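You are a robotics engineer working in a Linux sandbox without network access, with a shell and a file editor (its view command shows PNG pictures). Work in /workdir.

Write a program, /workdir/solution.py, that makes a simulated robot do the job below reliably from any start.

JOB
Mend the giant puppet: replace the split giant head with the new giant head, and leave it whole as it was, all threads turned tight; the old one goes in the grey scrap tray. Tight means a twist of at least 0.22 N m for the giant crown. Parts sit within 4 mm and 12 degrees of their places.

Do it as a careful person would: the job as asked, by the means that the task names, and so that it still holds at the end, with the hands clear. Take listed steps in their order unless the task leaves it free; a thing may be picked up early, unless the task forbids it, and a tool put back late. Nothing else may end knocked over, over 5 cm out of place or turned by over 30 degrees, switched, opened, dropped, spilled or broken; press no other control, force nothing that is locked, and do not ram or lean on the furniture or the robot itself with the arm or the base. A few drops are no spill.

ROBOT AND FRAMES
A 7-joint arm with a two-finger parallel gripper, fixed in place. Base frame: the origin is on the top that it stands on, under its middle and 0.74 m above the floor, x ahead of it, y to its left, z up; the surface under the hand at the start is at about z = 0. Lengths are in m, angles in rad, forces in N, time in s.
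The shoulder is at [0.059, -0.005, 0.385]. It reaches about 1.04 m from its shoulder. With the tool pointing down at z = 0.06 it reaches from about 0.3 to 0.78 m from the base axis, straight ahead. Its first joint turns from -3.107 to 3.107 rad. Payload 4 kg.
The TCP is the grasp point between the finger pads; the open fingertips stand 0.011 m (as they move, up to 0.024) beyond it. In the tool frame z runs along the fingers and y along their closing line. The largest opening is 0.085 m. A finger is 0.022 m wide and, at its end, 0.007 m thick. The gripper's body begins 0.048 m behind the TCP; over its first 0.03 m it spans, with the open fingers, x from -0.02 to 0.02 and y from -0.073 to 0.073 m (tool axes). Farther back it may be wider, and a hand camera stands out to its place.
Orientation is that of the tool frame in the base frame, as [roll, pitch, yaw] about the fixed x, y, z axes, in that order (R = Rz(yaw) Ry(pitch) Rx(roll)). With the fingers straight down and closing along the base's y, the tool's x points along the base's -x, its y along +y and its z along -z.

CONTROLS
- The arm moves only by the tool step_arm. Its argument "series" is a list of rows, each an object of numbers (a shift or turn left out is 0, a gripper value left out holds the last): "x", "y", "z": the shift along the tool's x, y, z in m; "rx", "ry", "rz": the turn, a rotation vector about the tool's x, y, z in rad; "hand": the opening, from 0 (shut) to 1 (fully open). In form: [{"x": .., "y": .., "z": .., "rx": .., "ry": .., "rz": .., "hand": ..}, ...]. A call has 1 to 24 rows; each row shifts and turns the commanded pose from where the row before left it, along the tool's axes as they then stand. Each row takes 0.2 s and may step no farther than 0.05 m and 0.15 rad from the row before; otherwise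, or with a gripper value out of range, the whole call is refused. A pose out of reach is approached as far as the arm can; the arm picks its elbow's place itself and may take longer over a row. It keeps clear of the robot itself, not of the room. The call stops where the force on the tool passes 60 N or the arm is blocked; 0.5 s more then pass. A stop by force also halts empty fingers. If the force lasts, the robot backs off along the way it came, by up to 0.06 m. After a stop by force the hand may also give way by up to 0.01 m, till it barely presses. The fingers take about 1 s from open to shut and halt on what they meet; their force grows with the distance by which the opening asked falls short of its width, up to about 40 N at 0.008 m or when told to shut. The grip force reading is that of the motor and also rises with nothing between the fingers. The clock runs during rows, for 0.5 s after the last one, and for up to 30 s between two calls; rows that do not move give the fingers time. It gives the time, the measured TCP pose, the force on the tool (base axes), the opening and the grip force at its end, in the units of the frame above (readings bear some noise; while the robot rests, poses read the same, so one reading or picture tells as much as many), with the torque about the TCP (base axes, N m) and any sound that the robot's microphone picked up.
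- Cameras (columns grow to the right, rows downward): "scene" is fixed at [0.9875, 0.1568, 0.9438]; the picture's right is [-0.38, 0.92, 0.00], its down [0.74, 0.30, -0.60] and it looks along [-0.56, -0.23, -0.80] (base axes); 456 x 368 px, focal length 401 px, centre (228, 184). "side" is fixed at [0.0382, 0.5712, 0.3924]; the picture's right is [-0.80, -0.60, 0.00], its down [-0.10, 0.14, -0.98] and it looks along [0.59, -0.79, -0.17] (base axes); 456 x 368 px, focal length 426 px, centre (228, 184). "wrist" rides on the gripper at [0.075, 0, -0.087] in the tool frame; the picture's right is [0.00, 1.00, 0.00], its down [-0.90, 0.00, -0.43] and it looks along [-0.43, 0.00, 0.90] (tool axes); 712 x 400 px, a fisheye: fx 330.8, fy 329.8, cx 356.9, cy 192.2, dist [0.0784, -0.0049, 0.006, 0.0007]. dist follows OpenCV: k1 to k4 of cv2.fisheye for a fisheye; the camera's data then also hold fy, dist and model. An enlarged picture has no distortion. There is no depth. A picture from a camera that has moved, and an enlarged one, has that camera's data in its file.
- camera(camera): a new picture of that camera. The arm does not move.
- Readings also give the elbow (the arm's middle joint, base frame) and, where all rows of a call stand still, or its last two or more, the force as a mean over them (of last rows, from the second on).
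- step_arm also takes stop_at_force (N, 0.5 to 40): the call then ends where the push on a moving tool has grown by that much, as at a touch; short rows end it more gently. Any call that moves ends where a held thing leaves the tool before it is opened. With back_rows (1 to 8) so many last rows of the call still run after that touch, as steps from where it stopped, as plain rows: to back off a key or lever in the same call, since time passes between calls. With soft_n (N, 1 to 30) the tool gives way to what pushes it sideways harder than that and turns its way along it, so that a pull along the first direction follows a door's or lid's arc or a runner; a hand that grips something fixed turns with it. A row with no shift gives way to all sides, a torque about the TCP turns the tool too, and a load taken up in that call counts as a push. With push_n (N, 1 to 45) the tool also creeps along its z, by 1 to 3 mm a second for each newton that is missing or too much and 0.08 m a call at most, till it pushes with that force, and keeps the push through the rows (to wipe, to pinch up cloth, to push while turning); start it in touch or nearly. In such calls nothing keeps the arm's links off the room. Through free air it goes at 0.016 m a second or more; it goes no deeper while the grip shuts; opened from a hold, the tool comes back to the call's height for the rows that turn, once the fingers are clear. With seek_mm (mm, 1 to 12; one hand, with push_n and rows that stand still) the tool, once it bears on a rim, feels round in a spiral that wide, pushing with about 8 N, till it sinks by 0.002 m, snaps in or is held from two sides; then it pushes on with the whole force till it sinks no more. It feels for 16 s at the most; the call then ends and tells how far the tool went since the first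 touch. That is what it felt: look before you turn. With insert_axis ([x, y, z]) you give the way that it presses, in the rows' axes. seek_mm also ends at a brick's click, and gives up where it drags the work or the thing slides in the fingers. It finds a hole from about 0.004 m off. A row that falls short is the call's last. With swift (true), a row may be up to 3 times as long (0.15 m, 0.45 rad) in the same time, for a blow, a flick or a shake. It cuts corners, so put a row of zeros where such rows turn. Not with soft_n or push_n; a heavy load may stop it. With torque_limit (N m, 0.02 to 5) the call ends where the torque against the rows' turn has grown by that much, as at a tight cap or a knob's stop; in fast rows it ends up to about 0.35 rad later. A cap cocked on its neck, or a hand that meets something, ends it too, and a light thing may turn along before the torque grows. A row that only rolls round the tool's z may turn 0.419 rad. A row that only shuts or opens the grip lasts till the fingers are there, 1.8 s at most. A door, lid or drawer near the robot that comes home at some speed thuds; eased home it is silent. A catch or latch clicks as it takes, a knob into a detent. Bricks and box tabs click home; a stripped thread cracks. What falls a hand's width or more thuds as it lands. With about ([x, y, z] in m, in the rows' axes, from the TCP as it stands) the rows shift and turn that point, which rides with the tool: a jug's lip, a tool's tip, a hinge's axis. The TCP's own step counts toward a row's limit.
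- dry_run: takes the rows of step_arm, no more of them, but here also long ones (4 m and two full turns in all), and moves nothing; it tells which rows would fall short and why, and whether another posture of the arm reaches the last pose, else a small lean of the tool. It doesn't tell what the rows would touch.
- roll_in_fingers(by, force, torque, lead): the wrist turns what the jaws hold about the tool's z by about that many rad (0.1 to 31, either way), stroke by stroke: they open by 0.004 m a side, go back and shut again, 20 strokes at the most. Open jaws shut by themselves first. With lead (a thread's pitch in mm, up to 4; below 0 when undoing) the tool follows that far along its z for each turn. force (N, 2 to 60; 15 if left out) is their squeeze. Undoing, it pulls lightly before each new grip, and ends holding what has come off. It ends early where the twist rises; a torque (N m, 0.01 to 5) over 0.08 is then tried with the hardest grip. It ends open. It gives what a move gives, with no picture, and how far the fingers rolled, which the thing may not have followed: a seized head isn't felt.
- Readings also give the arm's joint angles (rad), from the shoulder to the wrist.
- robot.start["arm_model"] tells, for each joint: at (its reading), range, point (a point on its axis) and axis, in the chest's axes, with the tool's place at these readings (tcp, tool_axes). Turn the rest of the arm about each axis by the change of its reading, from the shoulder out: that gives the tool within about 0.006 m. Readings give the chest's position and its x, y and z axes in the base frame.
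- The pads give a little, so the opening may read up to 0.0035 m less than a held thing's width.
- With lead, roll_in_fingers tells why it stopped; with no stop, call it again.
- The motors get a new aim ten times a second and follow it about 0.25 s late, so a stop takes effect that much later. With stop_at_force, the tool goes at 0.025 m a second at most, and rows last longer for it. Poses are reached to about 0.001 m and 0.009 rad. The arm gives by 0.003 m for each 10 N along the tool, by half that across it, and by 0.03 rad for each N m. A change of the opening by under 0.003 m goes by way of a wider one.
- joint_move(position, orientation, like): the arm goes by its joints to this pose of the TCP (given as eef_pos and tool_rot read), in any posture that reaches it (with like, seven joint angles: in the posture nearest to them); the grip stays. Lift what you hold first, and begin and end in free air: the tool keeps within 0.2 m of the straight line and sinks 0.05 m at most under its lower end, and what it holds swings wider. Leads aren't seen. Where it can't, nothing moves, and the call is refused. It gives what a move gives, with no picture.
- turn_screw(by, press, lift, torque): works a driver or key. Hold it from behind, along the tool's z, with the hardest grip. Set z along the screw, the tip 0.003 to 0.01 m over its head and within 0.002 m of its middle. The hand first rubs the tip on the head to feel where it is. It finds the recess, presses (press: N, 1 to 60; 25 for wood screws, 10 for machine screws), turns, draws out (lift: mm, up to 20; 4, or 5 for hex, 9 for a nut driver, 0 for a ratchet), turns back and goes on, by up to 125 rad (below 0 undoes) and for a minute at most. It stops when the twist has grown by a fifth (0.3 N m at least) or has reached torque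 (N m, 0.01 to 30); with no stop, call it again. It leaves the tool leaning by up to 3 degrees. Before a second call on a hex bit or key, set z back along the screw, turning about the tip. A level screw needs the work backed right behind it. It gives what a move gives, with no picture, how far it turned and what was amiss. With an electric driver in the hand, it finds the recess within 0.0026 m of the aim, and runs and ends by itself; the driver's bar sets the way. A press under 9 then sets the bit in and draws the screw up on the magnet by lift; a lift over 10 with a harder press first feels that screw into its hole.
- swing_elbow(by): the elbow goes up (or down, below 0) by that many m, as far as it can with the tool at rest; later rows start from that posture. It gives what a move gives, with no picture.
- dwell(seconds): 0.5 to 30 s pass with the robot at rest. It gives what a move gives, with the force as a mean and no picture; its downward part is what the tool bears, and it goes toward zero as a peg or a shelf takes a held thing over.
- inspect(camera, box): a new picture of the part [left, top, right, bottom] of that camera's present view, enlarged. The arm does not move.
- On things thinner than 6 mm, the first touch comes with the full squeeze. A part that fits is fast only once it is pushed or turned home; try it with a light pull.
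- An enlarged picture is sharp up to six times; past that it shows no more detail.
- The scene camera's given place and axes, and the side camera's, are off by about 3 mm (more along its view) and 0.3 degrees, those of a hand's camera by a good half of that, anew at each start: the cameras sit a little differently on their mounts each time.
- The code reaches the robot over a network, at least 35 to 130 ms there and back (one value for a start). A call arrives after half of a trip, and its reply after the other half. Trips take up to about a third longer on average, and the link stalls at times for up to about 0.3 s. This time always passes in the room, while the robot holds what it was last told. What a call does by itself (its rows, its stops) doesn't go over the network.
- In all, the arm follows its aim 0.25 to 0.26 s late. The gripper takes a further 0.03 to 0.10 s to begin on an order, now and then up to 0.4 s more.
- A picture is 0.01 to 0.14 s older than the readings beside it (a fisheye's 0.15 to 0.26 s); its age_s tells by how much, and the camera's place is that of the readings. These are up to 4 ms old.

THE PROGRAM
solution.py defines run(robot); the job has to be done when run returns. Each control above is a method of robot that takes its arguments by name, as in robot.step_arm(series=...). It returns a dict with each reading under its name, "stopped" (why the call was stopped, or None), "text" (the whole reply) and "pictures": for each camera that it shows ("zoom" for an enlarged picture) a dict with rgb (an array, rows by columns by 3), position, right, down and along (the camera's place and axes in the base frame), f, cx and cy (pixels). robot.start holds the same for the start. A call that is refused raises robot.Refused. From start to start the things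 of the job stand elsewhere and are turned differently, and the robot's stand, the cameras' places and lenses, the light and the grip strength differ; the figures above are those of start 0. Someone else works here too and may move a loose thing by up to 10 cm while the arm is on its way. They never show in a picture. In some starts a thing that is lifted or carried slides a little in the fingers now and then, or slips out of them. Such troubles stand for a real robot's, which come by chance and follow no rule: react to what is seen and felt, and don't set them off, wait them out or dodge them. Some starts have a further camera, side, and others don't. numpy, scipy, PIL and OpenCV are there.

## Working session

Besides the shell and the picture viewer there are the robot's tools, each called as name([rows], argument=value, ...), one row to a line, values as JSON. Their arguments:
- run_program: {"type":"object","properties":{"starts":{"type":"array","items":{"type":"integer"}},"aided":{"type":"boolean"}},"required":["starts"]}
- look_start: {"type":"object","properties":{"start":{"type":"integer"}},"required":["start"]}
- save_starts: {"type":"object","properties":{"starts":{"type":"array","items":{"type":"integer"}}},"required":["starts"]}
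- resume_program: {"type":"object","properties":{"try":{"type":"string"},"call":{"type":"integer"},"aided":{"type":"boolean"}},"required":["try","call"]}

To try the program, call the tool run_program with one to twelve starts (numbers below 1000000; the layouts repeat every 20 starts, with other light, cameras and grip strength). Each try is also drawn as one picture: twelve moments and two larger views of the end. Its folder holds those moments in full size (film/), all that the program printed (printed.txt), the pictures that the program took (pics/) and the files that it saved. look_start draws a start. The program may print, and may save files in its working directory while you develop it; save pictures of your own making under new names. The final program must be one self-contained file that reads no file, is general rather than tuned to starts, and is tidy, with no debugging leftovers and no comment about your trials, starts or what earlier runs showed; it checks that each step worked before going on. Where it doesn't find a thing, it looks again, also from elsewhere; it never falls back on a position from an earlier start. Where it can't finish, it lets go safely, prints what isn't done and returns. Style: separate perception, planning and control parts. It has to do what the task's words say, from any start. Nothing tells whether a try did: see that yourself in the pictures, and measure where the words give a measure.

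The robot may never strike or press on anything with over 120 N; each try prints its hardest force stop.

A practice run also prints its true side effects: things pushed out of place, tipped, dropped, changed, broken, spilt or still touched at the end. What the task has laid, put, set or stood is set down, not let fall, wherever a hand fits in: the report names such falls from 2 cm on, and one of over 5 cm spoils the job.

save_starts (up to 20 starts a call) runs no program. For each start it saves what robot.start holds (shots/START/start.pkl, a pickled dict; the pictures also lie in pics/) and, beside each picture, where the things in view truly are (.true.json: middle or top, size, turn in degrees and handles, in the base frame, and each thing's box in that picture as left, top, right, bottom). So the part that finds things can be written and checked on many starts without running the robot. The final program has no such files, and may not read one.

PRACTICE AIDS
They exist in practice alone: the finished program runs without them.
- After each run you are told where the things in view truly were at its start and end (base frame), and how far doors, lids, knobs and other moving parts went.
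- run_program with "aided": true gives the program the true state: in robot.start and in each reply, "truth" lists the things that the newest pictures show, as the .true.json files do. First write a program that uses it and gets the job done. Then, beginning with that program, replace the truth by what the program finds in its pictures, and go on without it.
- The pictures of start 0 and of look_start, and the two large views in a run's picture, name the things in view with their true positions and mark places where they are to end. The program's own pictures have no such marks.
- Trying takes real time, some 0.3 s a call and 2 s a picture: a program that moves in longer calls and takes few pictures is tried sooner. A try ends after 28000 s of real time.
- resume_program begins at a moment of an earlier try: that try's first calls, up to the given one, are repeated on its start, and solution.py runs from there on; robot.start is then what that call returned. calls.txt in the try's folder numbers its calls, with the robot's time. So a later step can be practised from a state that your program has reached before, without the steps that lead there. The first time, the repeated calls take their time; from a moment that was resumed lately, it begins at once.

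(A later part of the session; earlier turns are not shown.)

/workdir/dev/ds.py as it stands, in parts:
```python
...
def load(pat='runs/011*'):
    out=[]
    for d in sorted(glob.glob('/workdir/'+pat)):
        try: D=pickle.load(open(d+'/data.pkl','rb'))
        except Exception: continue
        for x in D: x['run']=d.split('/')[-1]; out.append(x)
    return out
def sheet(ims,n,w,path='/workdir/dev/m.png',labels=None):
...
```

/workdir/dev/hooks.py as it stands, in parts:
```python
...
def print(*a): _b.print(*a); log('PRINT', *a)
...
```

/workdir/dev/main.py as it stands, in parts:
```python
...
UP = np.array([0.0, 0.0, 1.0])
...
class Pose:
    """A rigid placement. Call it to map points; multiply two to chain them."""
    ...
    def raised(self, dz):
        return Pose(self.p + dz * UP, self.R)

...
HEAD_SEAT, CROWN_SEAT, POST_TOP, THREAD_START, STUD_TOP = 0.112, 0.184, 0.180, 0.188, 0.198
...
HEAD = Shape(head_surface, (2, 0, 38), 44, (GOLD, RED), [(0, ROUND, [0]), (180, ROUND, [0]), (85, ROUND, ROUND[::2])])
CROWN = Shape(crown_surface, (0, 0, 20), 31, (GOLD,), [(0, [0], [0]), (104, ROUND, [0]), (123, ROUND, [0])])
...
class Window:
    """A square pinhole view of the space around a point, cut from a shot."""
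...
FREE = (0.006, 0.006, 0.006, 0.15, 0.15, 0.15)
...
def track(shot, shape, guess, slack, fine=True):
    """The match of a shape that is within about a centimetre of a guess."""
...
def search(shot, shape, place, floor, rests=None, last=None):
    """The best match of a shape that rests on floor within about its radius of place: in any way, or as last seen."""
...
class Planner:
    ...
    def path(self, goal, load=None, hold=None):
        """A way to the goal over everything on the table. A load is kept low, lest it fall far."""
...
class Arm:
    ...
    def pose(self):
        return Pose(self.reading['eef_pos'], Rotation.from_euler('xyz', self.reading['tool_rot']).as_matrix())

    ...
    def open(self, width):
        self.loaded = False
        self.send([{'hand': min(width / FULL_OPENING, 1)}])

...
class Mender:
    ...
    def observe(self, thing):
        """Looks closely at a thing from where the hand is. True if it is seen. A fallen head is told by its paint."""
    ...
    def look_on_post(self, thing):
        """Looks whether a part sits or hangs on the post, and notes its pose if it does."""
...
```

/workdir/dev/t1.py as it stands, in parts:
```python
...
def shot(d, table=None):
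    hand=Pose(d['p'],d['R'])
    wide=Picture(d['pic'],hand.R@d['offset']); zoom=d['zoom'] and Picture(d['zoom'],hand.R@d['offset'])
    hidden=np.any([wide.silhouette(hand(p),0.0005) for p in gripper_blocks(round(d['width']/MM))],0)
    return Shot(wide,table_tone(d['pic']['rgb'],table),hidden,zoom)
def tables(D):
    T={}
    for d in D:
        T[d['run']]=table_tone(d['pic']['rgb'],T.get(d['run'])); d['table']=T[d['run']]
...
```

```bash
cd /workdir/runs; for d in 019_*; do echo "== $d $(tail -1 $d/log.txt)"; grep -E "DEVDROP|PRINT|choose.* twist|> drag|False|stopped|short" $d/log.txt | grep -v TOUCH | cut -c1-190 | uniq -w 60; done | head -230
```

```text
== 019_start20 END clock 760.1 calls 535 cpu 139.459230363 min elbow 0.3955 offset [ 1.1 -1.  -1.8]
     - choose(split head) twist -1.42 lean 0.15 open 0.078 -> [ 746.5 -198.     4. ] tilt 0.00 [ 492.4 -148.   111.1] tilt 1 err [-0.8 -0.5 -0.9] truetilt 0 dyaw -0  cpu 1.8
DEVDROP split head [ 711.7 -190.3   53.7]
PRINT Trying again: it slipped out of the fingers.
     - choose(new head) twist -0.98 lean 0.00 open 0.078 -> [ 492.8 -147.   112. ] tilt 0.00 [431.9  16.8  -0.1] tilt 0 err [-0.7  1.1 -0.1] truetilt 0 dyaw 0  cpu 0.2
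     - choose(new head) twist -0.97 lean 0.00 open 0.078 -> [ 492.8 -147.   112. ] tilt 0.00 [432.   15.9  -0.3] tilt 0 err [-0.6  0.2 -0.3] truetilt 0 dyaw 0  cpu 0.2
DEVDROP new head [453.4 -22.2  72.3]
PRINT Trying again: it slipped out of the fingers.
   - look_on_post(new head) False pose None q 0.87 0.91 cpu 0.5
     - choose(new head) twist 2.05 lean 0.45 open 0.078 -> [418.   99.6   0. ] tilt 0.00 [371.2  -1.1  24. ] tilt 89 err [-1.8  1.4 -0.4] truetilt 89  cpu 1.5
     - choose(new head) twist 2.05 lean 0.30 open 0.078 -> [418.1  99.5   0. ] tilt 0.00 [372.9  -2.7  25.3] tilt 89 err [-0.1 -0.1  1.5] truetilt 89  cpu 1.4
     - choose(new head) twist -0.05 lean 0.00 open 0.078 -> [ 492.8 -147.   112. ] tilt 0.00 [417.8  99.4  -0.8] tilt 0 err [ 0.9 -0.6 -0.8] truetilt 0 dyaw -1  cpu 0.2
     - choose(new head) twist -0.04 lean 0.00 open 0.078 -> [ 492.8 -147.   112. ] tilt 0.00 [417.5 100.   -0.3] tilt 0 err [ 0.5  0.  -0.3] truetilt 0 dyaw 0  cpu 0.2
     - choose(crown) twist 0.00 lean 0.00 open 0.068 -> [ 492.8 -147.   188. ] tilt 0.00 [620.5 -18.7  -0. ] tilt 0 err [-0.5  0.3 -0. ] truetilt 0  cpu 0.1
      #502 [0.4923, -0.1465, 0.2094] F [0.3, 0.4, 0.2] T -0.13 w 0.0433 stopped in row 13: the torque grew by the amount asked
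PRINT The crown is tight at 0.36 N m.
PRINT The puppet is mended.
== 019_start21 END clock 826.0 calls 565 cpu 143.585093529 min elbow 0.4277 offset [ 1.1 -1.5  0.1]
DEVDROP crown [501.6 -94.   98.2]
PRINT Trying again: it slipped out of the fingers.
   - look_on_post(crown) False pose None q 0.73 0.75 cpu 0.9
     - choose(split head) twist -1.25 lean 0.15 open 0.078 -> [ 737.2 -224.4    4. ] tilt 0.00 [ 492.1 -218.5  111. ] tilt 1 err [-1.  -0.  -1.1] truetilt 0 dyaw 0  cpu 1.7
     - choose(split head) twist -1.26 lean 0.15 open 0.078 -> [ 737.2 -224.4    4. ] tilt 0.00 [ 492.  -218.8  112.6] tilt 1 err [-1.   0.   0.5] truetilt 0 dyaw -0  cpu 1.5
DEVDROP split head [ 599.  -229.    79.7]
PRINT Trying again: it slipped out of the fingers.
   - look_on_post(split head) False pose None q 0.81 0.87 cpu 0.5
     - choose_drag(split head) twist -1.56 lean 0.64 open 0.084 -> [ 579.8 -350.8   16.2] tilt 1.47 [ 492.9 -374.1   16.2] tilt 84 err [-2.7 -0.7 -1.3] truetilt 84  cpu 0.8
   > drag(split head) #251 t=355
     - choose(split head) twist 0.81 lean 0.15 open 0.078 -> [ 710.7 -252.    22. ] tilt 1.46 [ 569.4 -350.3   18.2] tilt 84 err [0.1 0.9 1. ] truetilt 84  cpu 0.2
     - choose(new head) twist -1.45 lean 0.00 open 0.078 -> [ 492.7 -217.5  112. ] tilt 0.00 [ 274.  -206.8   -0.1] tilt 0 err [-2.4  0.5 -0.1] truetilt 0 dyaw -0  cpu 0.1
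DEVDROP new head [ 330.3 -220.3   18.1]
PRINT Trying again: dev drop did not fall.
     - choose(new head) twist -0.19 lean 0.15 open 0.078 -> [ 492.7 -217.5  112. ] tilt 0.00 [ 297.8 -261.3    0.2] tilt 1 err [-2.9  0.7  0.3] truetilt 0 dyaw -0  cpu 0.2
     - choose(crown) twist 1.05 lean 0.00 open 0.068 -> [ 492.7 -217.5  188. ] tilt 0.00 [501.4 -94.6  -0. ] tilt 0 err [-1.6 -0.6 -0. ] truetilt 0  cpu 0.1
      #544 [0.493, -0.2174, 0.2087] F [0.3, 0.7, 0.0] T -0.18 w 0.0431 stopped in row 13: the torque grew by the amount asked
PRINT The crown is tight at 0.36 N m.
PRINT The puppet is mended.
== 019_start22 END clock 929.7 calls 639 cpu 177.620838713 min elbow 0.3976 offset [ 0.1 -0.6 -0.9]
DEVDROP crown [ 429.  -149.7  214.9]
PRINT Trying again: it slipped out of the fingers.
   - look_on_post(crown) False pose None q 0.74 0.76 cpu 0.6
     - choose(split head) twist -1.20 lean 0.00 open 0.078 -> [ 686.9 -197.4    4. ] tilt 0.00 [ 422.6 -218.5  110.6] tilt 1 err [ 0.2  0.1 -1.5] truetilt 0 dyaw 0  cpu 1.7
DEVDROP split head [ 531.7 -221.3   74.2]
PRINT Trying again: it slipped out of the fingers.
   - look_on_post(split head) False pose None q 0.80 0.99 cpu 0.5
     - choose_drag(split head) twist 1.98 lean 0.30 open 0.083 -> [ 521.3 -351.5   27.1] tilt 1.58 [ 478.9 -394.    27.1] tilt 91 err [-0.3 -1.1  1.1] truetilt 91  cpu 1.3
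   > drag(split head) #239 t=346
     - choose(split head) twist 1.41 lean 0.00 open 0.078 -> [ 670.9 -231.7   30.3] tilt 1.58 [ 520.5 -356.1   26.2] tilt 91 err [-1.1 -0.2  0.3] truetilt 91  cpu 0.8
     - choose(new head) twist 1.67 lean 0.00 open 0.078 -> [ 422.3 -217.4  112. ] tilt 0.00 [ 269.9 -157.2   -0.1] tilt 0 err [-0.2 -1.8 -0.1] truetilt 0 dyaw 0  cpu 0.2
     - choose(new head) twist 1.52 lean 0.30 open 0.078 -> [ 422.3 -217.4  112. ] tilt 0.00 [ 309.2 -142.4   -0.3] tilt 0 err [-0.1  0.  -0.3] truetilt 0 dyaw 1  cpu 0.1
     - choose(new head) twist 1.50 lean 0.30 open 0.078 -> [ 422.3 -217.4  112. ] tilt 0.00 [ 309.4 -142.2   -0.3] tilt 0 err [ 0.2  0.3 -0.3] truetilt 0 dyaw 0  cpu 0.1
DEVDROP new head [ 383.3 -189.9  216.3]
PRINT Trying again: it slipped out of the fingers.
   - look_on_post(new head) False pose None q 0.82 0.79 cpu 0.6
     - choose(new head) twist -1.16 lean 0.30 open 0.078 -> [ 422.3 -217.4  112. ] tilt 0.00 [314.3  65.   -0. ] tilt 0 err [-0.4 -1.8 -0. ] truetilt 0 dyaw 1  cpu 0.1
     - choose(new head) twist -1.19 lean 0.30 open 0.078 -> [ 422.3 -217.4  112. ] tilt 0.00 [314.7  66.7  -0.3] tilt 0 err [ 0.1  0.  -0.3] truetilt 0 dyaw -1  cpu 0.1
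     - choose(crown) twist 0.00 lean 0.00 open 0.068 -> [ 422.3 -217.4  188. ] tilt 0.00 [418.3  49.6  -0. ] tilt 0 err [ 0.3 -1.4 -0. ] truetilt 0  cpu 0.1
      #437 [0.4445, -0.1309, 0.2117] F [-0.2, 0.4, 0.2] T -0.02 w 0.0 stopped in row 3: the held thing left the tool
PRINT Trying again: it slipped out of the fingers.
   - look_on_post(crown) False pose None q 0.80 0.76 cpu 0.6
     - choose(crown) twist -0.54 lean 0.60 open 0.068 -> [534.1 -94.9   7.5] tilt 0.40 [362.4 -50.3  27.5] tilt 122 err [-0.3 -0.6 -2.2] truetilt 123  cpu 0.8
     - choose(crown) twist -0.00 lean 0.00 open 0.068 -> [ 422.3 -217.4  188. ] tilt 0.00 [532.2 -96.4  -0.3] tilt 0 err [-0.8  0.6 -0.3] truetilt 0  cpu 0.2
      #613 [0.4223, -0.2172, 0.2088] F [0.0, -0.2, 0.6] T -0.18 w 0.0427 stopped in row 16: the torque grew by the amount asked
PRINT The crown is tight at 0.36 N m.
PRINT The puppet is mended.
== 019_start23 END clock 1163.3 calls 786 cpu 232.756770454 min elbow 0.4841 offset [-1.  -0.9 -1.1]
DEVDROP crown [ 239.2 -367.6   68.6]
PRINT Trying again: it slipped out of the fingers.
   - look_on_post(crown) False pose None q 0.71 0.71 cpu 0.7
     - choose(split head) twist -1.14 lean 0.15 open 0.078 -> [ 262.2 -682.3    4. ] tilt 0.00 [ 144.8 -452.1  111. ] tilt 0 err [ 0.4  0.4 -1. ] truetilt 0 dyaw 0  cpu 1.8
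DEVDROP split head [ 179.5 -536.   123.1]
PRINT Trying again: it slipped out of the fingers.
   - look_on_post(split head) False pose None q 0.82 0.83 cpu 0.5
     - choose_drag(split head) twist 0.49 lean 0.39 open 0.085 -> [ 190.4 -560.3   17.1] tilt 1.41 [ 216.4 -575.3   17.1] tilt 81 err [ 1.9  1.3 -0.8] truetilt 80  cpu 0.8
   > drag(split head) #240 t=347
     - choose_drag(split head) twist 0.60 lean 0.25 open 0.085 -> [ 150.1 -568.4   18.4] tilt 1.42 [ 188.8 -558.1   18.4] tilt 81 err [0.4 0.3 0.2] truetilt 80  cpu 0.7
   > drag(split head) #266 t=379
     - choose(split head) twist -0.86 lean 0.60 open 0.078 -> [ 286.4 -652.8   22.7] tilt 1.41 [ 146.2 -567.2   18.3] tilt 81 err [0.9 0.3 0.2] truetilt 80  cpu 0.2
   - observe(tray) False [ 261.2 -680.4   -0.4] tilt 0 err [1.2 1.6] q 0.00 0.00 cpu 1.1
PRINT Trying again: the tray is not where it was.
     - choose(split head) twist -1.69 lean 0.15 open 0.078 -> [ 289.3 -705.9   22.6] tilt 1.41 [ -56.4 -330.4   16.5] tilt 81 err [-0.5  2.  -1.4] truetilt 80  cpu 1.1
     - choose(new head) twist 0.13 lean 0.15 open 0.078 -> [ 144.8 -452.1  112. ] tilt 0.00 [ 138.1 -230.7   -0.1] tilt 0 err [ 0.1  3.1 -0.1] truetilt 0 dyaw 0  cpu 0.1
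     - choose(new head) twist 0.14 lean 0.15 open 0.078 -> [ 144.8 -452.1  112. ] tilt 0.00 [ 138.4 -233.    -0.4] tilt 0 err [ 0.5  0.7 -0.4] truetilt 0 dyaw 1  cpu 0.1
DEVDROP new head [ 148.3 -327.4   85.8]
PRINT Trying again: it slipped out of the fingers.
   - look_on_post(new head) False pose None q 0.86 0.96 cpu 0.8
     - choose(new head) twist -0.98 lean 0.00 open 0.078 -> [ -58.  -340.4   25.1] tilt 1.56 [ 104.3 -343.    24.3] tilt 89 err [0.2 2.3 0.1] truetilt 89  cpu 0.3
     - choose(new head) twist 1.76 lean 0.60 open 0.078 -> [ -18.3 -339.     0. ] tilt 0.00 [ -58.7 -339.9   25.4] tilt 89 err [-0.6 -0.3  1.1] truetilt 89  cpu 2.2
         dry would fall short: row 3, 4, 5, 6, 7, 8, 17, 18, 19, 20, 21 (row 3: joint 1, 7 at its end (1 is at the shoulder
         dry would fall short: row 3, 4, 5, 6, 7, 8, 9, 10, 17, 18, 19, 20, 21 (row 3: joint 1, 7 at its end (1 is at the s
         dry would fall short: row 3, 4, 5, 17, 18, 19, 20, 21 (row 3: joint 1, 7 at its end (1 is at the shoulder); short 
         dry would fall short: row 2, 3, 4, 5, 6, 7, 8, 18, 19, 20, 21 (row 2: joint 1, 7 at its end (1 is at the shoulder)
         dry would fall short: row 3, 4, 5, 6, 7, 8, 9, 10, 11, 12, 13, 14, 16, 17, 18, 19, 20, 21 (row 3: joint 1, 7 at it
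         dry would fall short: row 2, 3, 4, 5, 6, 7, 8, 9, 10, 11 (row 2: joint 1, 7 at its end (1 is at the shoulder); sho
         dry would fall short: row 2, 3, 4, 5, 6, 18, 19, 20, 21 (row 2: joint 1, 7 at its end (1 is at the shoulder); shor
         dry would fall short: row 2, 3, 4, 5, 6, 7, 8, 9, 10, 11, 12, 18, 19, 20, 21 (row 2: joint 1, 7 at its end (1 is a
         dry would fall short: row 2, 3, 4, 5, 6, 7 (row 2: joint 1, 7 at its end (1 is at the shoulder); short by 0.004 m 
         dry would fall short: row 2, 3, 4, 18, 19, 20, 21 (row 2: joint 1, 7 at its end (1 is at the shoulder); short by 0
     - choose(new head) twist 1.78 lean 0.00 open 0.078 -> [ 144.8 -452.1  112. ] tilt 0.00 [ -19.4 -338.8   -0.3] tilt 0 err [-1.1  1.1 -0.3] truetilt 0 dyaw -0  cpu 0.3
     - choose(new head) twist -0.83 lean 0.00 open 0.078 -> [ 144.8 -452.1  112. ] tilt 0.00 [ -18.3 -339.7   -0.5] tilt 0 err [ 0.   0.2 -0.5] truetilt 0 dyaw 0  cpu 0.2
     - choose(new head) twist -0.84 lean 0.00 open 0.078 -> [ 144.8 -452.1  112. ] tilt 0.00 [ -18.3 -339.5    0.1] tilt 0 err [0.  0.5 0.1] truetilt 0 dyaw -0  cpu 0.3
     - choose_drag(crown) twist 1.72 lean 0.30 open 0.052 -> [ 283.3 -376.2   -0. ] tilt 0.00 [ 206.1 -396.9   -0. ] tilt 0 err [ 1.1  2.1 -0. ] truetilt 0  cpu 1.2
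   > drag(crown) #620 t=911
     - choose(crown) twist -0.00 lean 0.00 open 0.068 -> [ 144.8 -452.1  188. ] tilt 0.00 [ 281.5 -375.    -0.1] tilt 0 err [ 0.5  0.  -0.1] truetilt 0  cpu 0.2
      #748 [0.1447, -0.4525, 0.2087] F [-1.0, 0.9, -0.1] T 0.05 w 0.043 stopped in row 13: the torque grew by the amount asked
PRINT The crown is tight at 0.36 N m.
PRINT The puppet is mended.
== 019_start25 END clock 863.7 calls 609 cpu 172.405062294 min elbow 0.475 offset [ 0.4  0.2 -3.1]
     - choose(split head) twist -1.15 lean 0.30 open 0.078 -> [ 749.5 -338.1    4. ] tilt 0.00 [ 493.7 -288.8  110.7] tilt 0 err [ 0.3 -0.3 -1.3] truetilt 0 dyaw 0  cpu 2.1
DEVDROP split head [ 729.6 -338.4   54.7]
PRINT Trying again: it slipped out of the fingers.
     - choose_drag(split head) twist -0.27 lean 0.39 open 0.074 -> [ 723.5 -303.4   21.1] tilt 1.40 [ 762.1 -313.7   21.1] tilt 80 err [ 2.3  1.1 -0.4] truetilt 80  cpu 0.5
   > drag(split head) #230 t=326
     - choose(split head) twist -0.56 lean 0.45 open 0.078 -> [ 713.4 -304.    22.6] tilt 1.41 [ 726.1 -302.1   22.3] tilt 81 err [0.2 0.6 0.4] truetilt 80  cpu 0.2
     - choose(split head) twist -0.57 lean 0.45 open 0.078 -> [ 713.5 -304.    22.4] tilt 1.41 [ 726.4 -301.6   22.4] tilt 81 err [0.4 1.  0.7] truetilt 80  cpu 0.2
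     - choose(new head) twist -1.68 lean 0.00 open 0.078 -> [ 493.3 -288.   112. ] tilt 0.00 [ 563.6 -127.4   -0.2] tilt 0 err [ 1.1  0.5 -0.2] truetilt 0 dyaw -0  cpu 0.2
DEVDROP new head [ 506.2 -268.9  215.5]
PRINT Trying again: it slipped out of the fingers.
   - look_on_post(new head) False pose None q 0.95 0.95 cpu 0.6
     - choose(new head) twist 1.57 lean 0.75 open 0.078 -> [501.8  21.    0. ] tilt 0.00 [486.8  50.4  15.6] tilt 84 err [ 2.2  2.2 -1.8] truetilt 84  cpu 2.1
     - choose(new head) twist 1.58 lean 0.75 open 0.078 -> [501.8  21.    0. ] tilt 0.00 [484.7  48.2  18.1] tilt 84 err [0.2 0.  0.7] truetilt 84  cpu 1.8
     - choose(new head) twist 0.45 lean 0.00 open 0.078 -> [ 493.3 -288.   112. ] tilt 0.00 [502.9  19.8  -0.4] tilt 0 err [ 1.3 -0.2 -0.4] truetilt 0 dyaw 1  cpu 0.2
     - choose(crown) twist 0.00 lean 0.00 open 0.068 -> [ 493.3 -288.   188. ] tilt 0.00 [ 381.1 -139.7   -0. ] tilt 0 err [ 1.1  0.3 -0. ] truetilt 0  cpu 0.2
      #581 [0.4934, -0.2883, 0.2088] F [1.1, 0.7, -0.4] T -0.05 w 0.0432 stopped in row 13: the torque grew by the amount asked
PRINT The crown is tight at 0.40 N m.
PRINT The puppet is mended.
== 019_start26 END clock 771.1 calls 535 cpu 131.758126743 min elbow 0.4294 offset [ 0.7  0.  -3.2]
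DEVDROP crown [ 424.9 -334.8  215.5]
PRINT Trying again: it slipped out of the fingers.
   - look_on_post(crown) False pose None q 0.69 0.84 cpu 0.8
     - choose(split head) twist -0.95 lean 0.15 open 0.078 -> [ 698.9 -300.1    4. ] tilt 0.00 [ 422.3 -359.1  110.3] tilt 0 err [-0.2 -0.1 -1.7] truetilt 0 dyaw 0  cpu 1.7
DEVDROP split head [ 621.5 -329.7   52.1]
PRINT Trying again: it slipped out of the fingers.
   - look_on_post(split head) False pose None q 0.81 0.83 cpu 0.5
     - choose(split head) twist -0.54 lean 0.60 open 0.078 -> [ 727.  -275.9   30.8] tilt 1.59 [ 748.3 -584.7   25.6] tilt 91 err [ 1.1 -1.3 -0.7] truetilt 91  cpu 0.2
     - choose(new head) twist -1.96 lean 0.45 open 0.078 -> [ 422.3 -359.   112. ] tilt 0.00 [ 248.4 -142.3   -0.1] tilt 0 err [-0.1  0.9 -0.1] truetilt 0 dyaw -0  cpu 0.1
DEVDROP new head [ 265.4 -156.    18.1]
PRINT Trying again: dev drop did not fall.
         dry would fall short: row 3, 4, 5, 6, 7, 8, 9, 10, 11 (row 3: joint 4 at its end (1 is at the shoulder); short by 
     - choose(new head) twist -1.60 lean 0.00 open 0.078 -> [ 422.3 -359.   112. ] tilt 0.00 [ 380.2 -142.2   -0.1] tilt 0 err [-0.   0.6 -0.1] truetilt 0 dyaw 0  cpu 0.2
     - choose(new head) twist -1.59 lean 0.00 open 0.078 -> [ 422.3 -359.   112. ] tilt 0.00 [ 380.3 -143.2   -0.2] tilt 0 err [ 0.  -0.4 -0.2] truetilt 0 dyaw 0  cpu 0.2
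     - choose(crown) twist 0.00 lean 0.00 open 0.068 -> [ 422.3 -359.   188. ] tilt 0.00 [458.7 -35.2  -0.1] tilt 0 err [ 0.7 -0.2 -0.1] truetilt 0  cpu 0.2
      #506 [0.4218, -0.3583, 0.2089] F [1.6, 0.7, -0.4] T -0.04 w 0.0426 stopped in row 13: the torque grew by the amount asked
PRINT The crown is tight at 0.37 N m.
PRINT The puppet is mended.
== 019_start27 END clock 766.4 calls 520 cpu 133.968325938 min elbow 0.4597 offset [-1.1 -1.2 -1.3]
     - choose(split head) twist -1.05 lean 0.45 open 0.078 -> [ 747.5 -418.8    4. ] tilt 0.00 [ 492.1 -359.4  110.4] tilt 1 err [-1.   0.1 -1.6] truetilt 0 dyaw -0  cpu 1.6
     - choose(split head) twist -1.06 lean 0.45 open 0.078 -> [ 747.5 -418.8    4. ] tilt 0.00 [ 494.1 -358.9  110.5] tilt 1 err [ 0.1  0.7 -1.6] truetilt 0 dyaw -1  cpu 1.5
DEVDROP split head [ 607.9 -394.9   54.3]
PRINT Trying again: it slipped out of the fingers.
   - look_on_post(split head) False pose None q 0.85 0.71 cpu 0.6
     - choose(split head) twist -1.03 lean 0.45 open 0.078 -> [ 707.9 -382.3   28.3] tilt 1.54 [ 584.4 -409.3   20.4] tilt 88 err [-1.  -1.9 -3.2] truetilt 89  cpu 0.4
     - choose(new head) twist 1.82 lean 0.00 open 0.078 -> [ 492.8 -358.7  112. ] tilt 0.00 [ 548.5 -228.5   -0.3] tilt 0 err [-1.2 -0.7 -0.3] truetilt 0 dyaw -0  cpu 0.2
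DEVDROP new head [ 527.2 -290.3  153.1]
PRINT Trying again: it slipped out of the fingers.
   - look_on_post(new head) False pose None q 0.95 0.85 cpu 0.6
     - choose(new head) twist 1.71 lean 0.15 open 0.078 -> [ 492.8 -358.7  112. ] tilt 0.00 [ 518.6 -288.4   -0.2] tilt 0 err [-1.6 -0.8 -0.2] truetilt 0 dyaw -1  cpu 0.2
     - choose(crown) twist 0.00 lean 0.00 open 0.068 -> [ 492.8 -358.7  188. ] tilt 0.00 [ 380.1 -220.3   -0. ] tilt 0 err [-0.9  0.7 -0. ] truetilt 0  cpu 0.2
     - choose(crown) twist 1.05 lean 0.00 open 0.068 -> [ 492.8 -358.7  188. ] tilt 0.00 [ 451.8 -228.8   -0.1] tilt 0 err [-0.2  0.2 -0.1] truetilt 0  cpu 0.1
      #500 [0.493, -0.3587, 0.209] F [-0.9, 0.1, 0.8] T -0.16 w 0.0427 stopped in row 13: the torque grew by the amount asked
PRINT The crown is tight at 0.41 N m.
PRINT The puppet is mended.
== 019_start28 END clock 1027.0 calls 734 cpu 200.931938227 min elbow 0.3209 offset [-0.1  0.1 -2.1]
     - choose(split head) twist -1.14 lean 0.15 open 0.078 -> [ 374.9 -607.     4. ] tilt 0.00 [ 143.8 -451.8  111. ] tilt 1 err [-0.5  0.7 -1. ] truetilt 0 dyaw -0  cpu 1.8
     - choose(split head) twist -1.15 lean 0.15 open 0.078 -> [ 374.8 -607.     4. ] tilt 0.00 [ 143.8 -452.7  111.9] tilt 1 err [-0.4  0.2 -0.2] truetilt 0 dyaw -0  cpu 1.7
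DEVDROP split head [ 149.4 -459.5  215.2]
PRINT Trying again: it slipped out of the fingers.
   - look_on_post(split head) False pose None q 0.85 0.82 cpu 0.5
     - choose_drag(split head) twist 0.16 lean 0.64 open 0.071 -> [ 250.6 -763.1   24.6] tilt 1.50 [ 281.7 -879.    24.6] tilt 86 err [-0.1  1.4  0.1] truetilt 86  cpu 0.7
   > drag(split head) #247 t=334
     - choose(split head) twist 0.34 lean 0.15 open 0.078 -> [ 410.7 -613.3   29.1] tilt 1.49 [ 238.4 -771.1   25. ] tilt 85 err [-0.4  0.5  0.9] truetilt 86  cpu 0.1
     - choose(new head) twist 1.05 lean 0.30 open 0.078 -> [ 144.3 -452.   112. ] tilt 0.00 [  78.1 -241.    -0.1] tilt 0 err [-0.   2.2 -0.1] truetilt 0 dyaw -0  cpu 0.1
DEVDROP new head [ 124.8 -405.4  212.3]
PRINT Trying again: it slipped out of the fingers.
   - look_on_post(new head) False pose None q 0.83 0.87 cpu 0.6
     - choose(new head) twist 1.57 lean 1.20 open 0.078 -> [ 144.3 -452.   112. ] tilt 0.00 [ 311.  -139.4   25.5] tilt 89 err [1.1 4.5 1.3] truetilt 89  cpu 0.2
     - choose(new head) twist 1.58 lean 1.05 open 0.078 -> [ 144.3 -452.   112. ] tilt 0.00 [ 309.6 -143.4   24.4] tilt 89 err [-0.2  0.4  0.5] truetilt 89  cpu 0.2
     - choose(new head) twist -1.52 lean 0.00 open 0.078 -> [ 144.3 -452.   112. ] tilt 0.00 [ 379.4 -380.2   -0.2] tilt 0 err [ 0.5  0.7 -0.2] truetilt 0 dyaw -0  cpu 0.2
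     - choose(crown) twist -0.00 lean 0.00 open 0.068 -> [ 144.3 -452.   188. ] tilt 0.00 [ 260.6 -337.     0. ] tilt 0 err [0.6 2.  0. ] truetilt 0  cpu 0.2
     - choose(crown) twist 0.00 lean 0.00 open 0.068 -> [ 144.3 -452.   188. ] tilt 0.00 [ 260.3 -339.1   -0. ] tilt 0 err [ 0.3 -0.1 -0. ] truetilt 0  cpu 0.1
DEVDROP crown [ 171.5 -433.   215.8]
PRINT Trying again: it slipped out of the fingers.
   - look_on_post(crown) False pose None q 0.71 0.79 cpu 0.8
     - choose(crown) twist -0.89 lean 0.45 open 0.068 -> [ 414.  -425.     7.5] tilt 0.40 [ 334.7 -441.    23.1] tilt 104 err [ 0.5  2.2 -1.6] truetilt 104  cpu 2.5
     - choose(crown) twist -0.00 lean 0.00 open 0.068 -> [ 144.3 -452.   188. ] tilt 0.00 [ 414.6 -424.4   -0. ] tilt 0 err [-1.4 -0.4 -0. ] truetilt 0  cpu 0.2
     - choose(crown) twist 0.00 lean 0.00 open 0.068 -> [ 144.3 -452.   188. ] tilt 0.00 [ 415.3 -423.9   -0. ] tilt 0 err [-0.7  0.1 -0. ] truetilt 0  cpu 0.1
      #704 [0.1446, -0.452, 0.2093] F [0.0, 0.7, 0.2] T -0.16 w 0.0428 stopped in row 13: the torque grew by the amount asked
PRINT The crown is tight at 0.39 N m.
PRINT The puppet is mended.
```

```bash
cd /workdir/dev; cat t1.py ds.py; cat > t15.py <<'E'
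from t1 import *
import pickle,glob
np.set_printoptions(precision=1,suppress=True)
for f in sorted(glob.glob('/workdir/runs/01[689]_*/data.pkl')):
    D=pickle.load(open(f,'rb')); T=tables(D)
    for k,d in enumerate(D):
        if d['tag']=='look_on_post(crown)' or (k==len(D)-1 and d['tag']=='observe(crown)' and '019' in f):
            s=shot(d,T[k]); body=Pose(*d['things']['puppet'])
            g=search(s,CROWN,body.p,THREAD_START,CROWN.rests[:1]).pose
            if g is None: print(f[14:26],d['tag'],'none'); continue
            m=track(s,CROWN,g,FREE)
            print(f[14:26],d['tag'],'q %.2f a %.2f e %.2f'%m[1:],(m.pose.p-body.p)*1000,'tilt %.2f'%m.pose.tilt)
E
python t15.py
```

```text
import sys; sys.path.insert(0,'/workdir/dev')
import numpy as np, cv2, ds, main as M
from main import *
def shot(d, table=None):
    hand=Pose(d['p'],d['R'])
    wide=Picture(d['pic'],hand.R@d['offset']); zoom=d['zoom'] and Picture(d['zoom'],hand.R@d['offset'])
    hidden=np.any([wide.silhouette(hand(p),0.0005) for p in gripper_blocks(round(d['width']/MM))],0)
    return Shot(wide,table_tone(d['pic']['rgb'],table),hidden,zoom)
def tables(D):
    T={}
    for d in D:
        T[d['run']]=table_tone(d['pic']['rgb'],T.get(d['run'])); d['table']=T[d['run']]
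if __name__=='__main__':
    D=ds.load('runs/01[45]_*'); tables(D); ims=[]
    for d in D:
        if d['zoom'] is None and 'crown' in d['things'] and d['things']['crown'][0][2]<0.05:
            s=shot(d,d['table']); t=d['truth']['giant crown']
            P=Pose(np.array(t['centre'])-[0,0,0.024])
            m=track(s,CROWN,P,STANDING,fine=False); m2=search(s,CROWN,P.p,0)
            print(d['run'],d['n'],'%.2f %.2f'%m[1:],(m.pose.p-P.p).round(4),'search %.2f %.2f'%m2[1:],round(np.degrees(m2.pose.tilt)), 'dist %.2f'%norm(P.p-s.wide.pose.p))
            w=Window(s,P(CROWN.centre),1.35*CROWN.radius,100); ims.append(np.clip(w.rgb,0,255)); ims.append(np.clip(w.odds[...,[GOLD,GREEN,BLACK]]*255,0,255))
    ds.sheet(ims,8,160)
import pickle,glob,numpy as np,cv2
def load(pat='runs/011*'):
    out=[]
    for d in sorted(glob.glob('/workdir/'+pat)):
        try: D=pickle.load(open(d+'/data.pkl','rb'))
        except Exception: continue
        for x in D: x['run']=d.split('/')[-1]; out.append(x)
    return out
def sheet(ims,n,w,path='/workdir/dev/m.png',labels=None):
    o=[]
    for k,i in enumerate(ims):
        if i.ndim==2: i=np.dstack([i]*3)
        i=cv2.resize(np.ascontiguousarray(i[...,::-1]).astype(np.uint8),(w,int(i.shape[0]*w/i.shape[1])),interpolation=cv2.INTER_AREA)
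        if labels: cv2.putText(i,str(labels[k]),(3,12),0,.4,(0,255,255),1)
        o.append(i)
    H=max(i.shape[0] for i in o)
    o=[cv2.copyMakeBorder(i,0,H-i.shape[0],0,0,0) for i in o]
    while len(o)%n: o.append(o[0]*0)
    cv2.imwrite(path,np.vstack([np.hstack(o[i:i+n]) for i in range(0,len(o),n)]))Traceback (most recent call last):
  File "/workdir/dev/t15.py", line 5, in <module>
    D=pickle.load(open(f,'rb')); T=tables(D)
                                   ~~~~~~^^^
  File "/workdir/dev/t1.py", line 12, in tables
    T[d['run']]=table_tone(d['pic']['rgb'],T.get(d['run'])); d['table']=T[d['run']]
                                                 ~^^^^^^^
KeyError: 'run'
```

View /workdir/runs/019_start28/film.png

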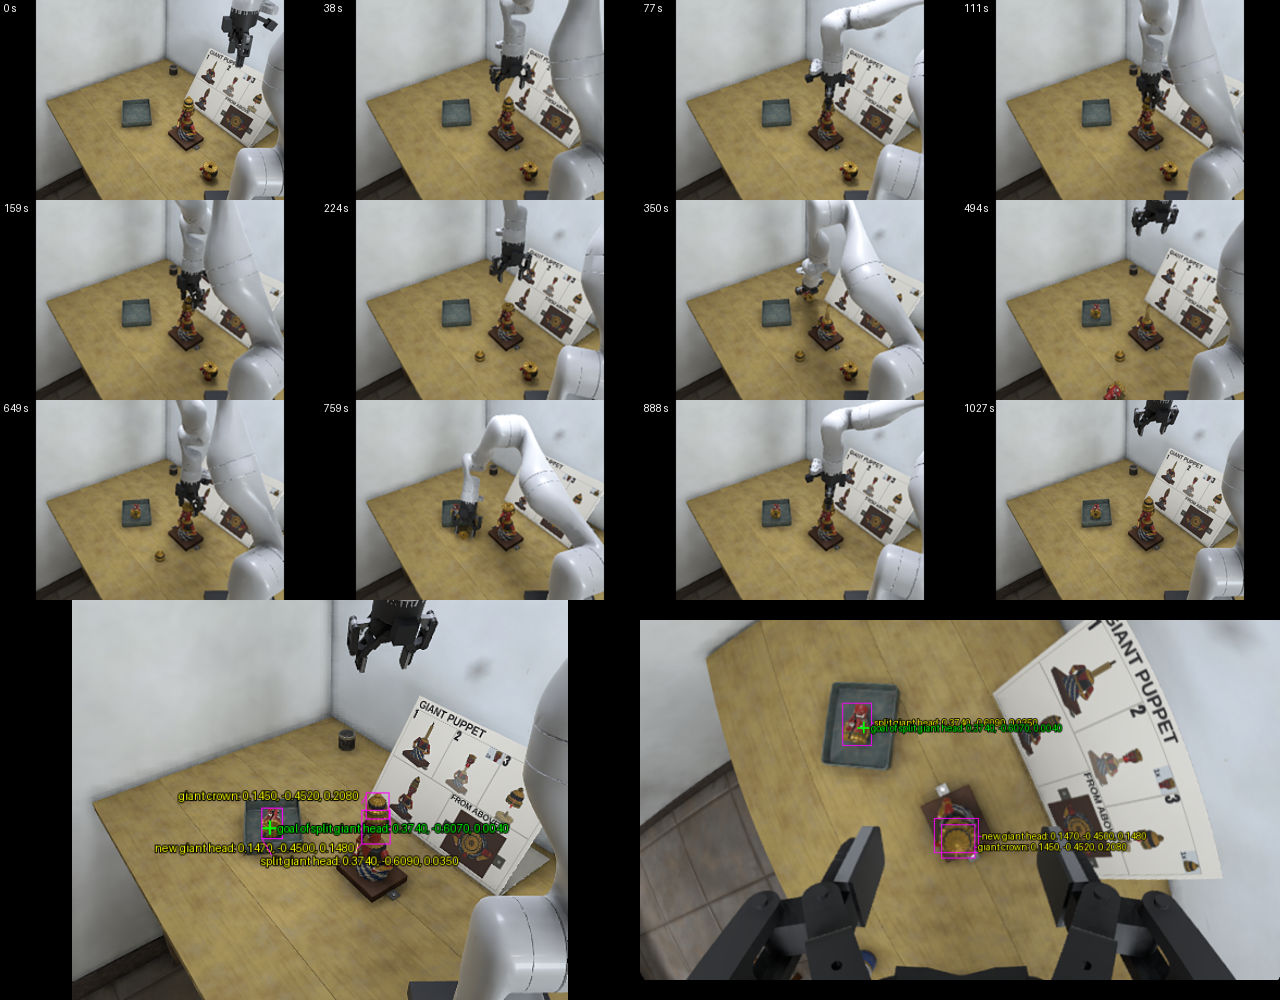

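```bash
cd /workdir/dev; cat > t15.py <<'E'
from t1 import *
np.set_printoptions(precision=1,suppress=True)
ims=[];L=[]
import glob,os
for r in sorted(glob.glob('/workdir/runs/01[689]_*')):
    D=ds.load('runs/'+os.path.basename(r)); tables(D)
    for k,d in enumerate(D):
        if d['tag']=='look_on_post(crown)' or (k==len(D)-1 and d['tag']=='observe(crown)' and '019' in r):
            s=shot(d,d['table']); body=Pose(*d['things']['puppet'])
            g=search(s,CROWN,body.p,THREAD_START,CROWN.rests[:1]).pose
            if g is None: print(d['run'],d['tag'],'none'); continue
            m=track(s,CROWN,g,FREE)
            m2=track(s,CROWN,body.raised(THREAD_START),(0.001,0.001,0.005,0.1,0.1,0.1))
            mh=track(s,HEAD,body.raised(HEAD_SEAT),(0.001,0.001,0.001,0.01,0.01,0.1))
            print(d['run'],d['tag'],'q %.2f a %.2f e %.2f'%m[1:],(m.pose.p-body.p)*1000,'tilt %.2f'%m.pose.tilt,'| q %.2f a %.2f e %.2f'%m2[1:],(m2.pose.p-body.p)*1000,'| head q %.2f a %.2f e %.2f'%mh[1:])
            ims.append(np.clip(Window(s,body.p+0.2*UP,0.05,160).rgb,0,255)); L.append(d['run'])
        if d['tag']=='observe(tray)' and d['run']=='019_start23': cv2.imwrite('m2_%d.png'%d['n'],d['pic']['rgb'][...,::-1])
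ds.sheet(ims,6,200,labels=L)
E
python t15.py; ls m2_*; grep -n "observe(tray) False" -B6 ../runs/019_start23/log.txt | cut -c1-160
```

```text
016_start11 look_on_post(crown) q 0.70 a 0.78 e 0.34 [ 11.5  -5.5 202.6] tilt 0.35 | q 0.46 a 0.65 e 0.27 [  4.5   0.8 174.4] | head q 0.79 a 0.78 e 0.76
018_start5 look_on_post(crown) q 0.72 a 0.78 e 0.38 [ 11.4  -5.2 201.6] tilt 0.35 | q 0.50 a 0.69 e 0.23 [  6.7  -1.6 181.9] | head q 0.86 a 0.77 e 0.84
019_start20 observe(crown) q 0.93 a 0.58 e 0.75 [ -0.1   0.  184.2] tilt 0.01 | q 0.93 a 0.58 e 0.77 [ -0.3  -0.2 184.1] | head q 0.79 a 0.63 e 0.64
019_start21 look_on_post(crown) q 0.73 a 0.75 e 0.36 [ 12.3  -4.  202.5] tilt 0.32 | q 0.43 a 0.69 e 0.20 [  7.9  -0.8 180.1] | head q 0.83 a 0.75 e 0.80
019_start21 observe(crown) q 0.90 a 0.58 e 0.68 [  0.   -0.2 184. ] tilt 0.02 | q 0.90 a 0.59 e 0.70 [ -0.   -0.4 184. ] | head q 0.79 a 0.66 e 0.63
019_start22 look_on_post(crown) q 0.74 a 0.76 e 0.36 [ 12.3  -4.1 202.1] tilt 0.34 | q 0.47 a 0.69 e 0.19 [  7.2  -1.2 183.8] | head q 0.84 a 0.75 e 0.81
019_start22 look_on_post(crown) q 0.80 a 0.76 e 0.41 [ 12.3  -4.3 203.2] tilt 0.32 | q 0.41 a 0.67 e 0.18 [  7.3  -1.2 178.8] | head q 0.90 a 0.77 e 0.88
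019_start22 observe(crown) q 0.91 a 0.57 e 0.68 [ -0.2  -0.4 183.3] tilt 0.01 | q 0.91 a 0.59 e 0.70 [ -0.2  -0.6 183.4] | head q 0.80 a 0.64 e 0.64
019_start23 look_on_post(crown) q 0.71 a 0.71 e 0.33 [  4.8 -12.  202.9] tilt 0.33 | q 0.47 a 0.69 e 0.20 [  4.1  -6.6 181.5] | head q 0.85 a 0.74 e 0.80
019_start23 observe(crown) q 0.93 a 0.55 e 0.70 [ -0.    0.3 183.9] tilt 0.00 | q 0.93 a 0.55 e 0.71 [ -0.2   0.4 184. ] | head q 0.79 a 0.61 e 0.64
019_start25 observe(crown) q 0.93 a 0.56 e 0.74 [ -0.2  -0.1 184. ] tilt 0.01 | q 0.92 a 0.55 e 0.75 [ -0.4  -0.  183.8] | head q 0.81 a 0.63 e 0.60
019_start26 look_on_post(crown) q 0.69 a 0.84 e 0.33 [  9.9  -6.4 202.4] tilt 0.39 | q 0.49 a 0.68 e 0.26 [  4.1   1.1 174.3] | head q 0.67 a 0.80 e 0.51
019_start26 observe(crown) q 0.92 a 0.55 e 0.67 [ -0.8   0.2 183.8] tilt 0.02 | q 0.92 a 0.55 e 0.68 [ -0.7   0.1 184.1] | head q 0.79 a 0.58 e 0.61
019_start27 observe(crown) q 0.93 a 0.57 e 0.71 [ -0.2  -0.2 183.7] tilt 0.01 | q 0.92 a 0.57 e 0.71 [ -0.5  -0.3 183.7] | head q 0.80 a 0.64 e 0.65
019_start28 look_on_post(crown) q 0.71 a 0.79 e 0.41 [  5.2 -11.  202.3] tilt 0.38 | q 0.52 a 0.69 e 0.29 [ -3.1  -4.  176. ] | head q 0.94 a 0.77 e 0.92
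019_start28 observe(crown) q 0.94 a 0.56 e 0.73 [ -0.4  -0.2 184. ] tilt 0.01 | q 0.93 a 0.55 e 0.75 [ -0.5   0.1 184.2] | head q 0.79 a 0.63 e 0.62
m2_175.png
m2_222.png
m2_300.png
m2_329.png
m2_366.png
m2_371.png
m2_376.png
m2_8.png
72-     - observe(split head) True [ 146.7 -566.5   18.8] tilt 80 err [1.5 1.1 1. ] truetilt 80 q 0.73 0.98 cpu 4.3
73-     - choose(split head) twist -0.86 lean 0.60 open 0.078 -> [ 286.3 -652.8   22.3] tilt 1.40 [ 146.7 -566.5   18.8] tilt 80 err [1.5 1.1 1. ] truetilt 80  
74-   < grasp(split head)  [ 146.7 -566.5   18.8] tilt 80 err [0.5 1.1 1. ] truetilt 80  cpu 5.9
75-   > lift(split head) #291 t=417
76-     - check_hold(split head)  [ 146.3 -566.6   30.7] tilt 81 err [1.2 0.9 0.7] truetilt 80 q 0.69 0.98 cpu 1.4
77-   < lift(split head)  [ 146.3 -566.6   30.7] tilt 81 err [1.2 0.9 0.7] truetilt 80  cpu 1.4
78:   - observe(tray) False [ 261.2 -680.4   -0.4] tilt 0 err [1.2 1.6] q 0.00 0.00 cpu 1.1
```

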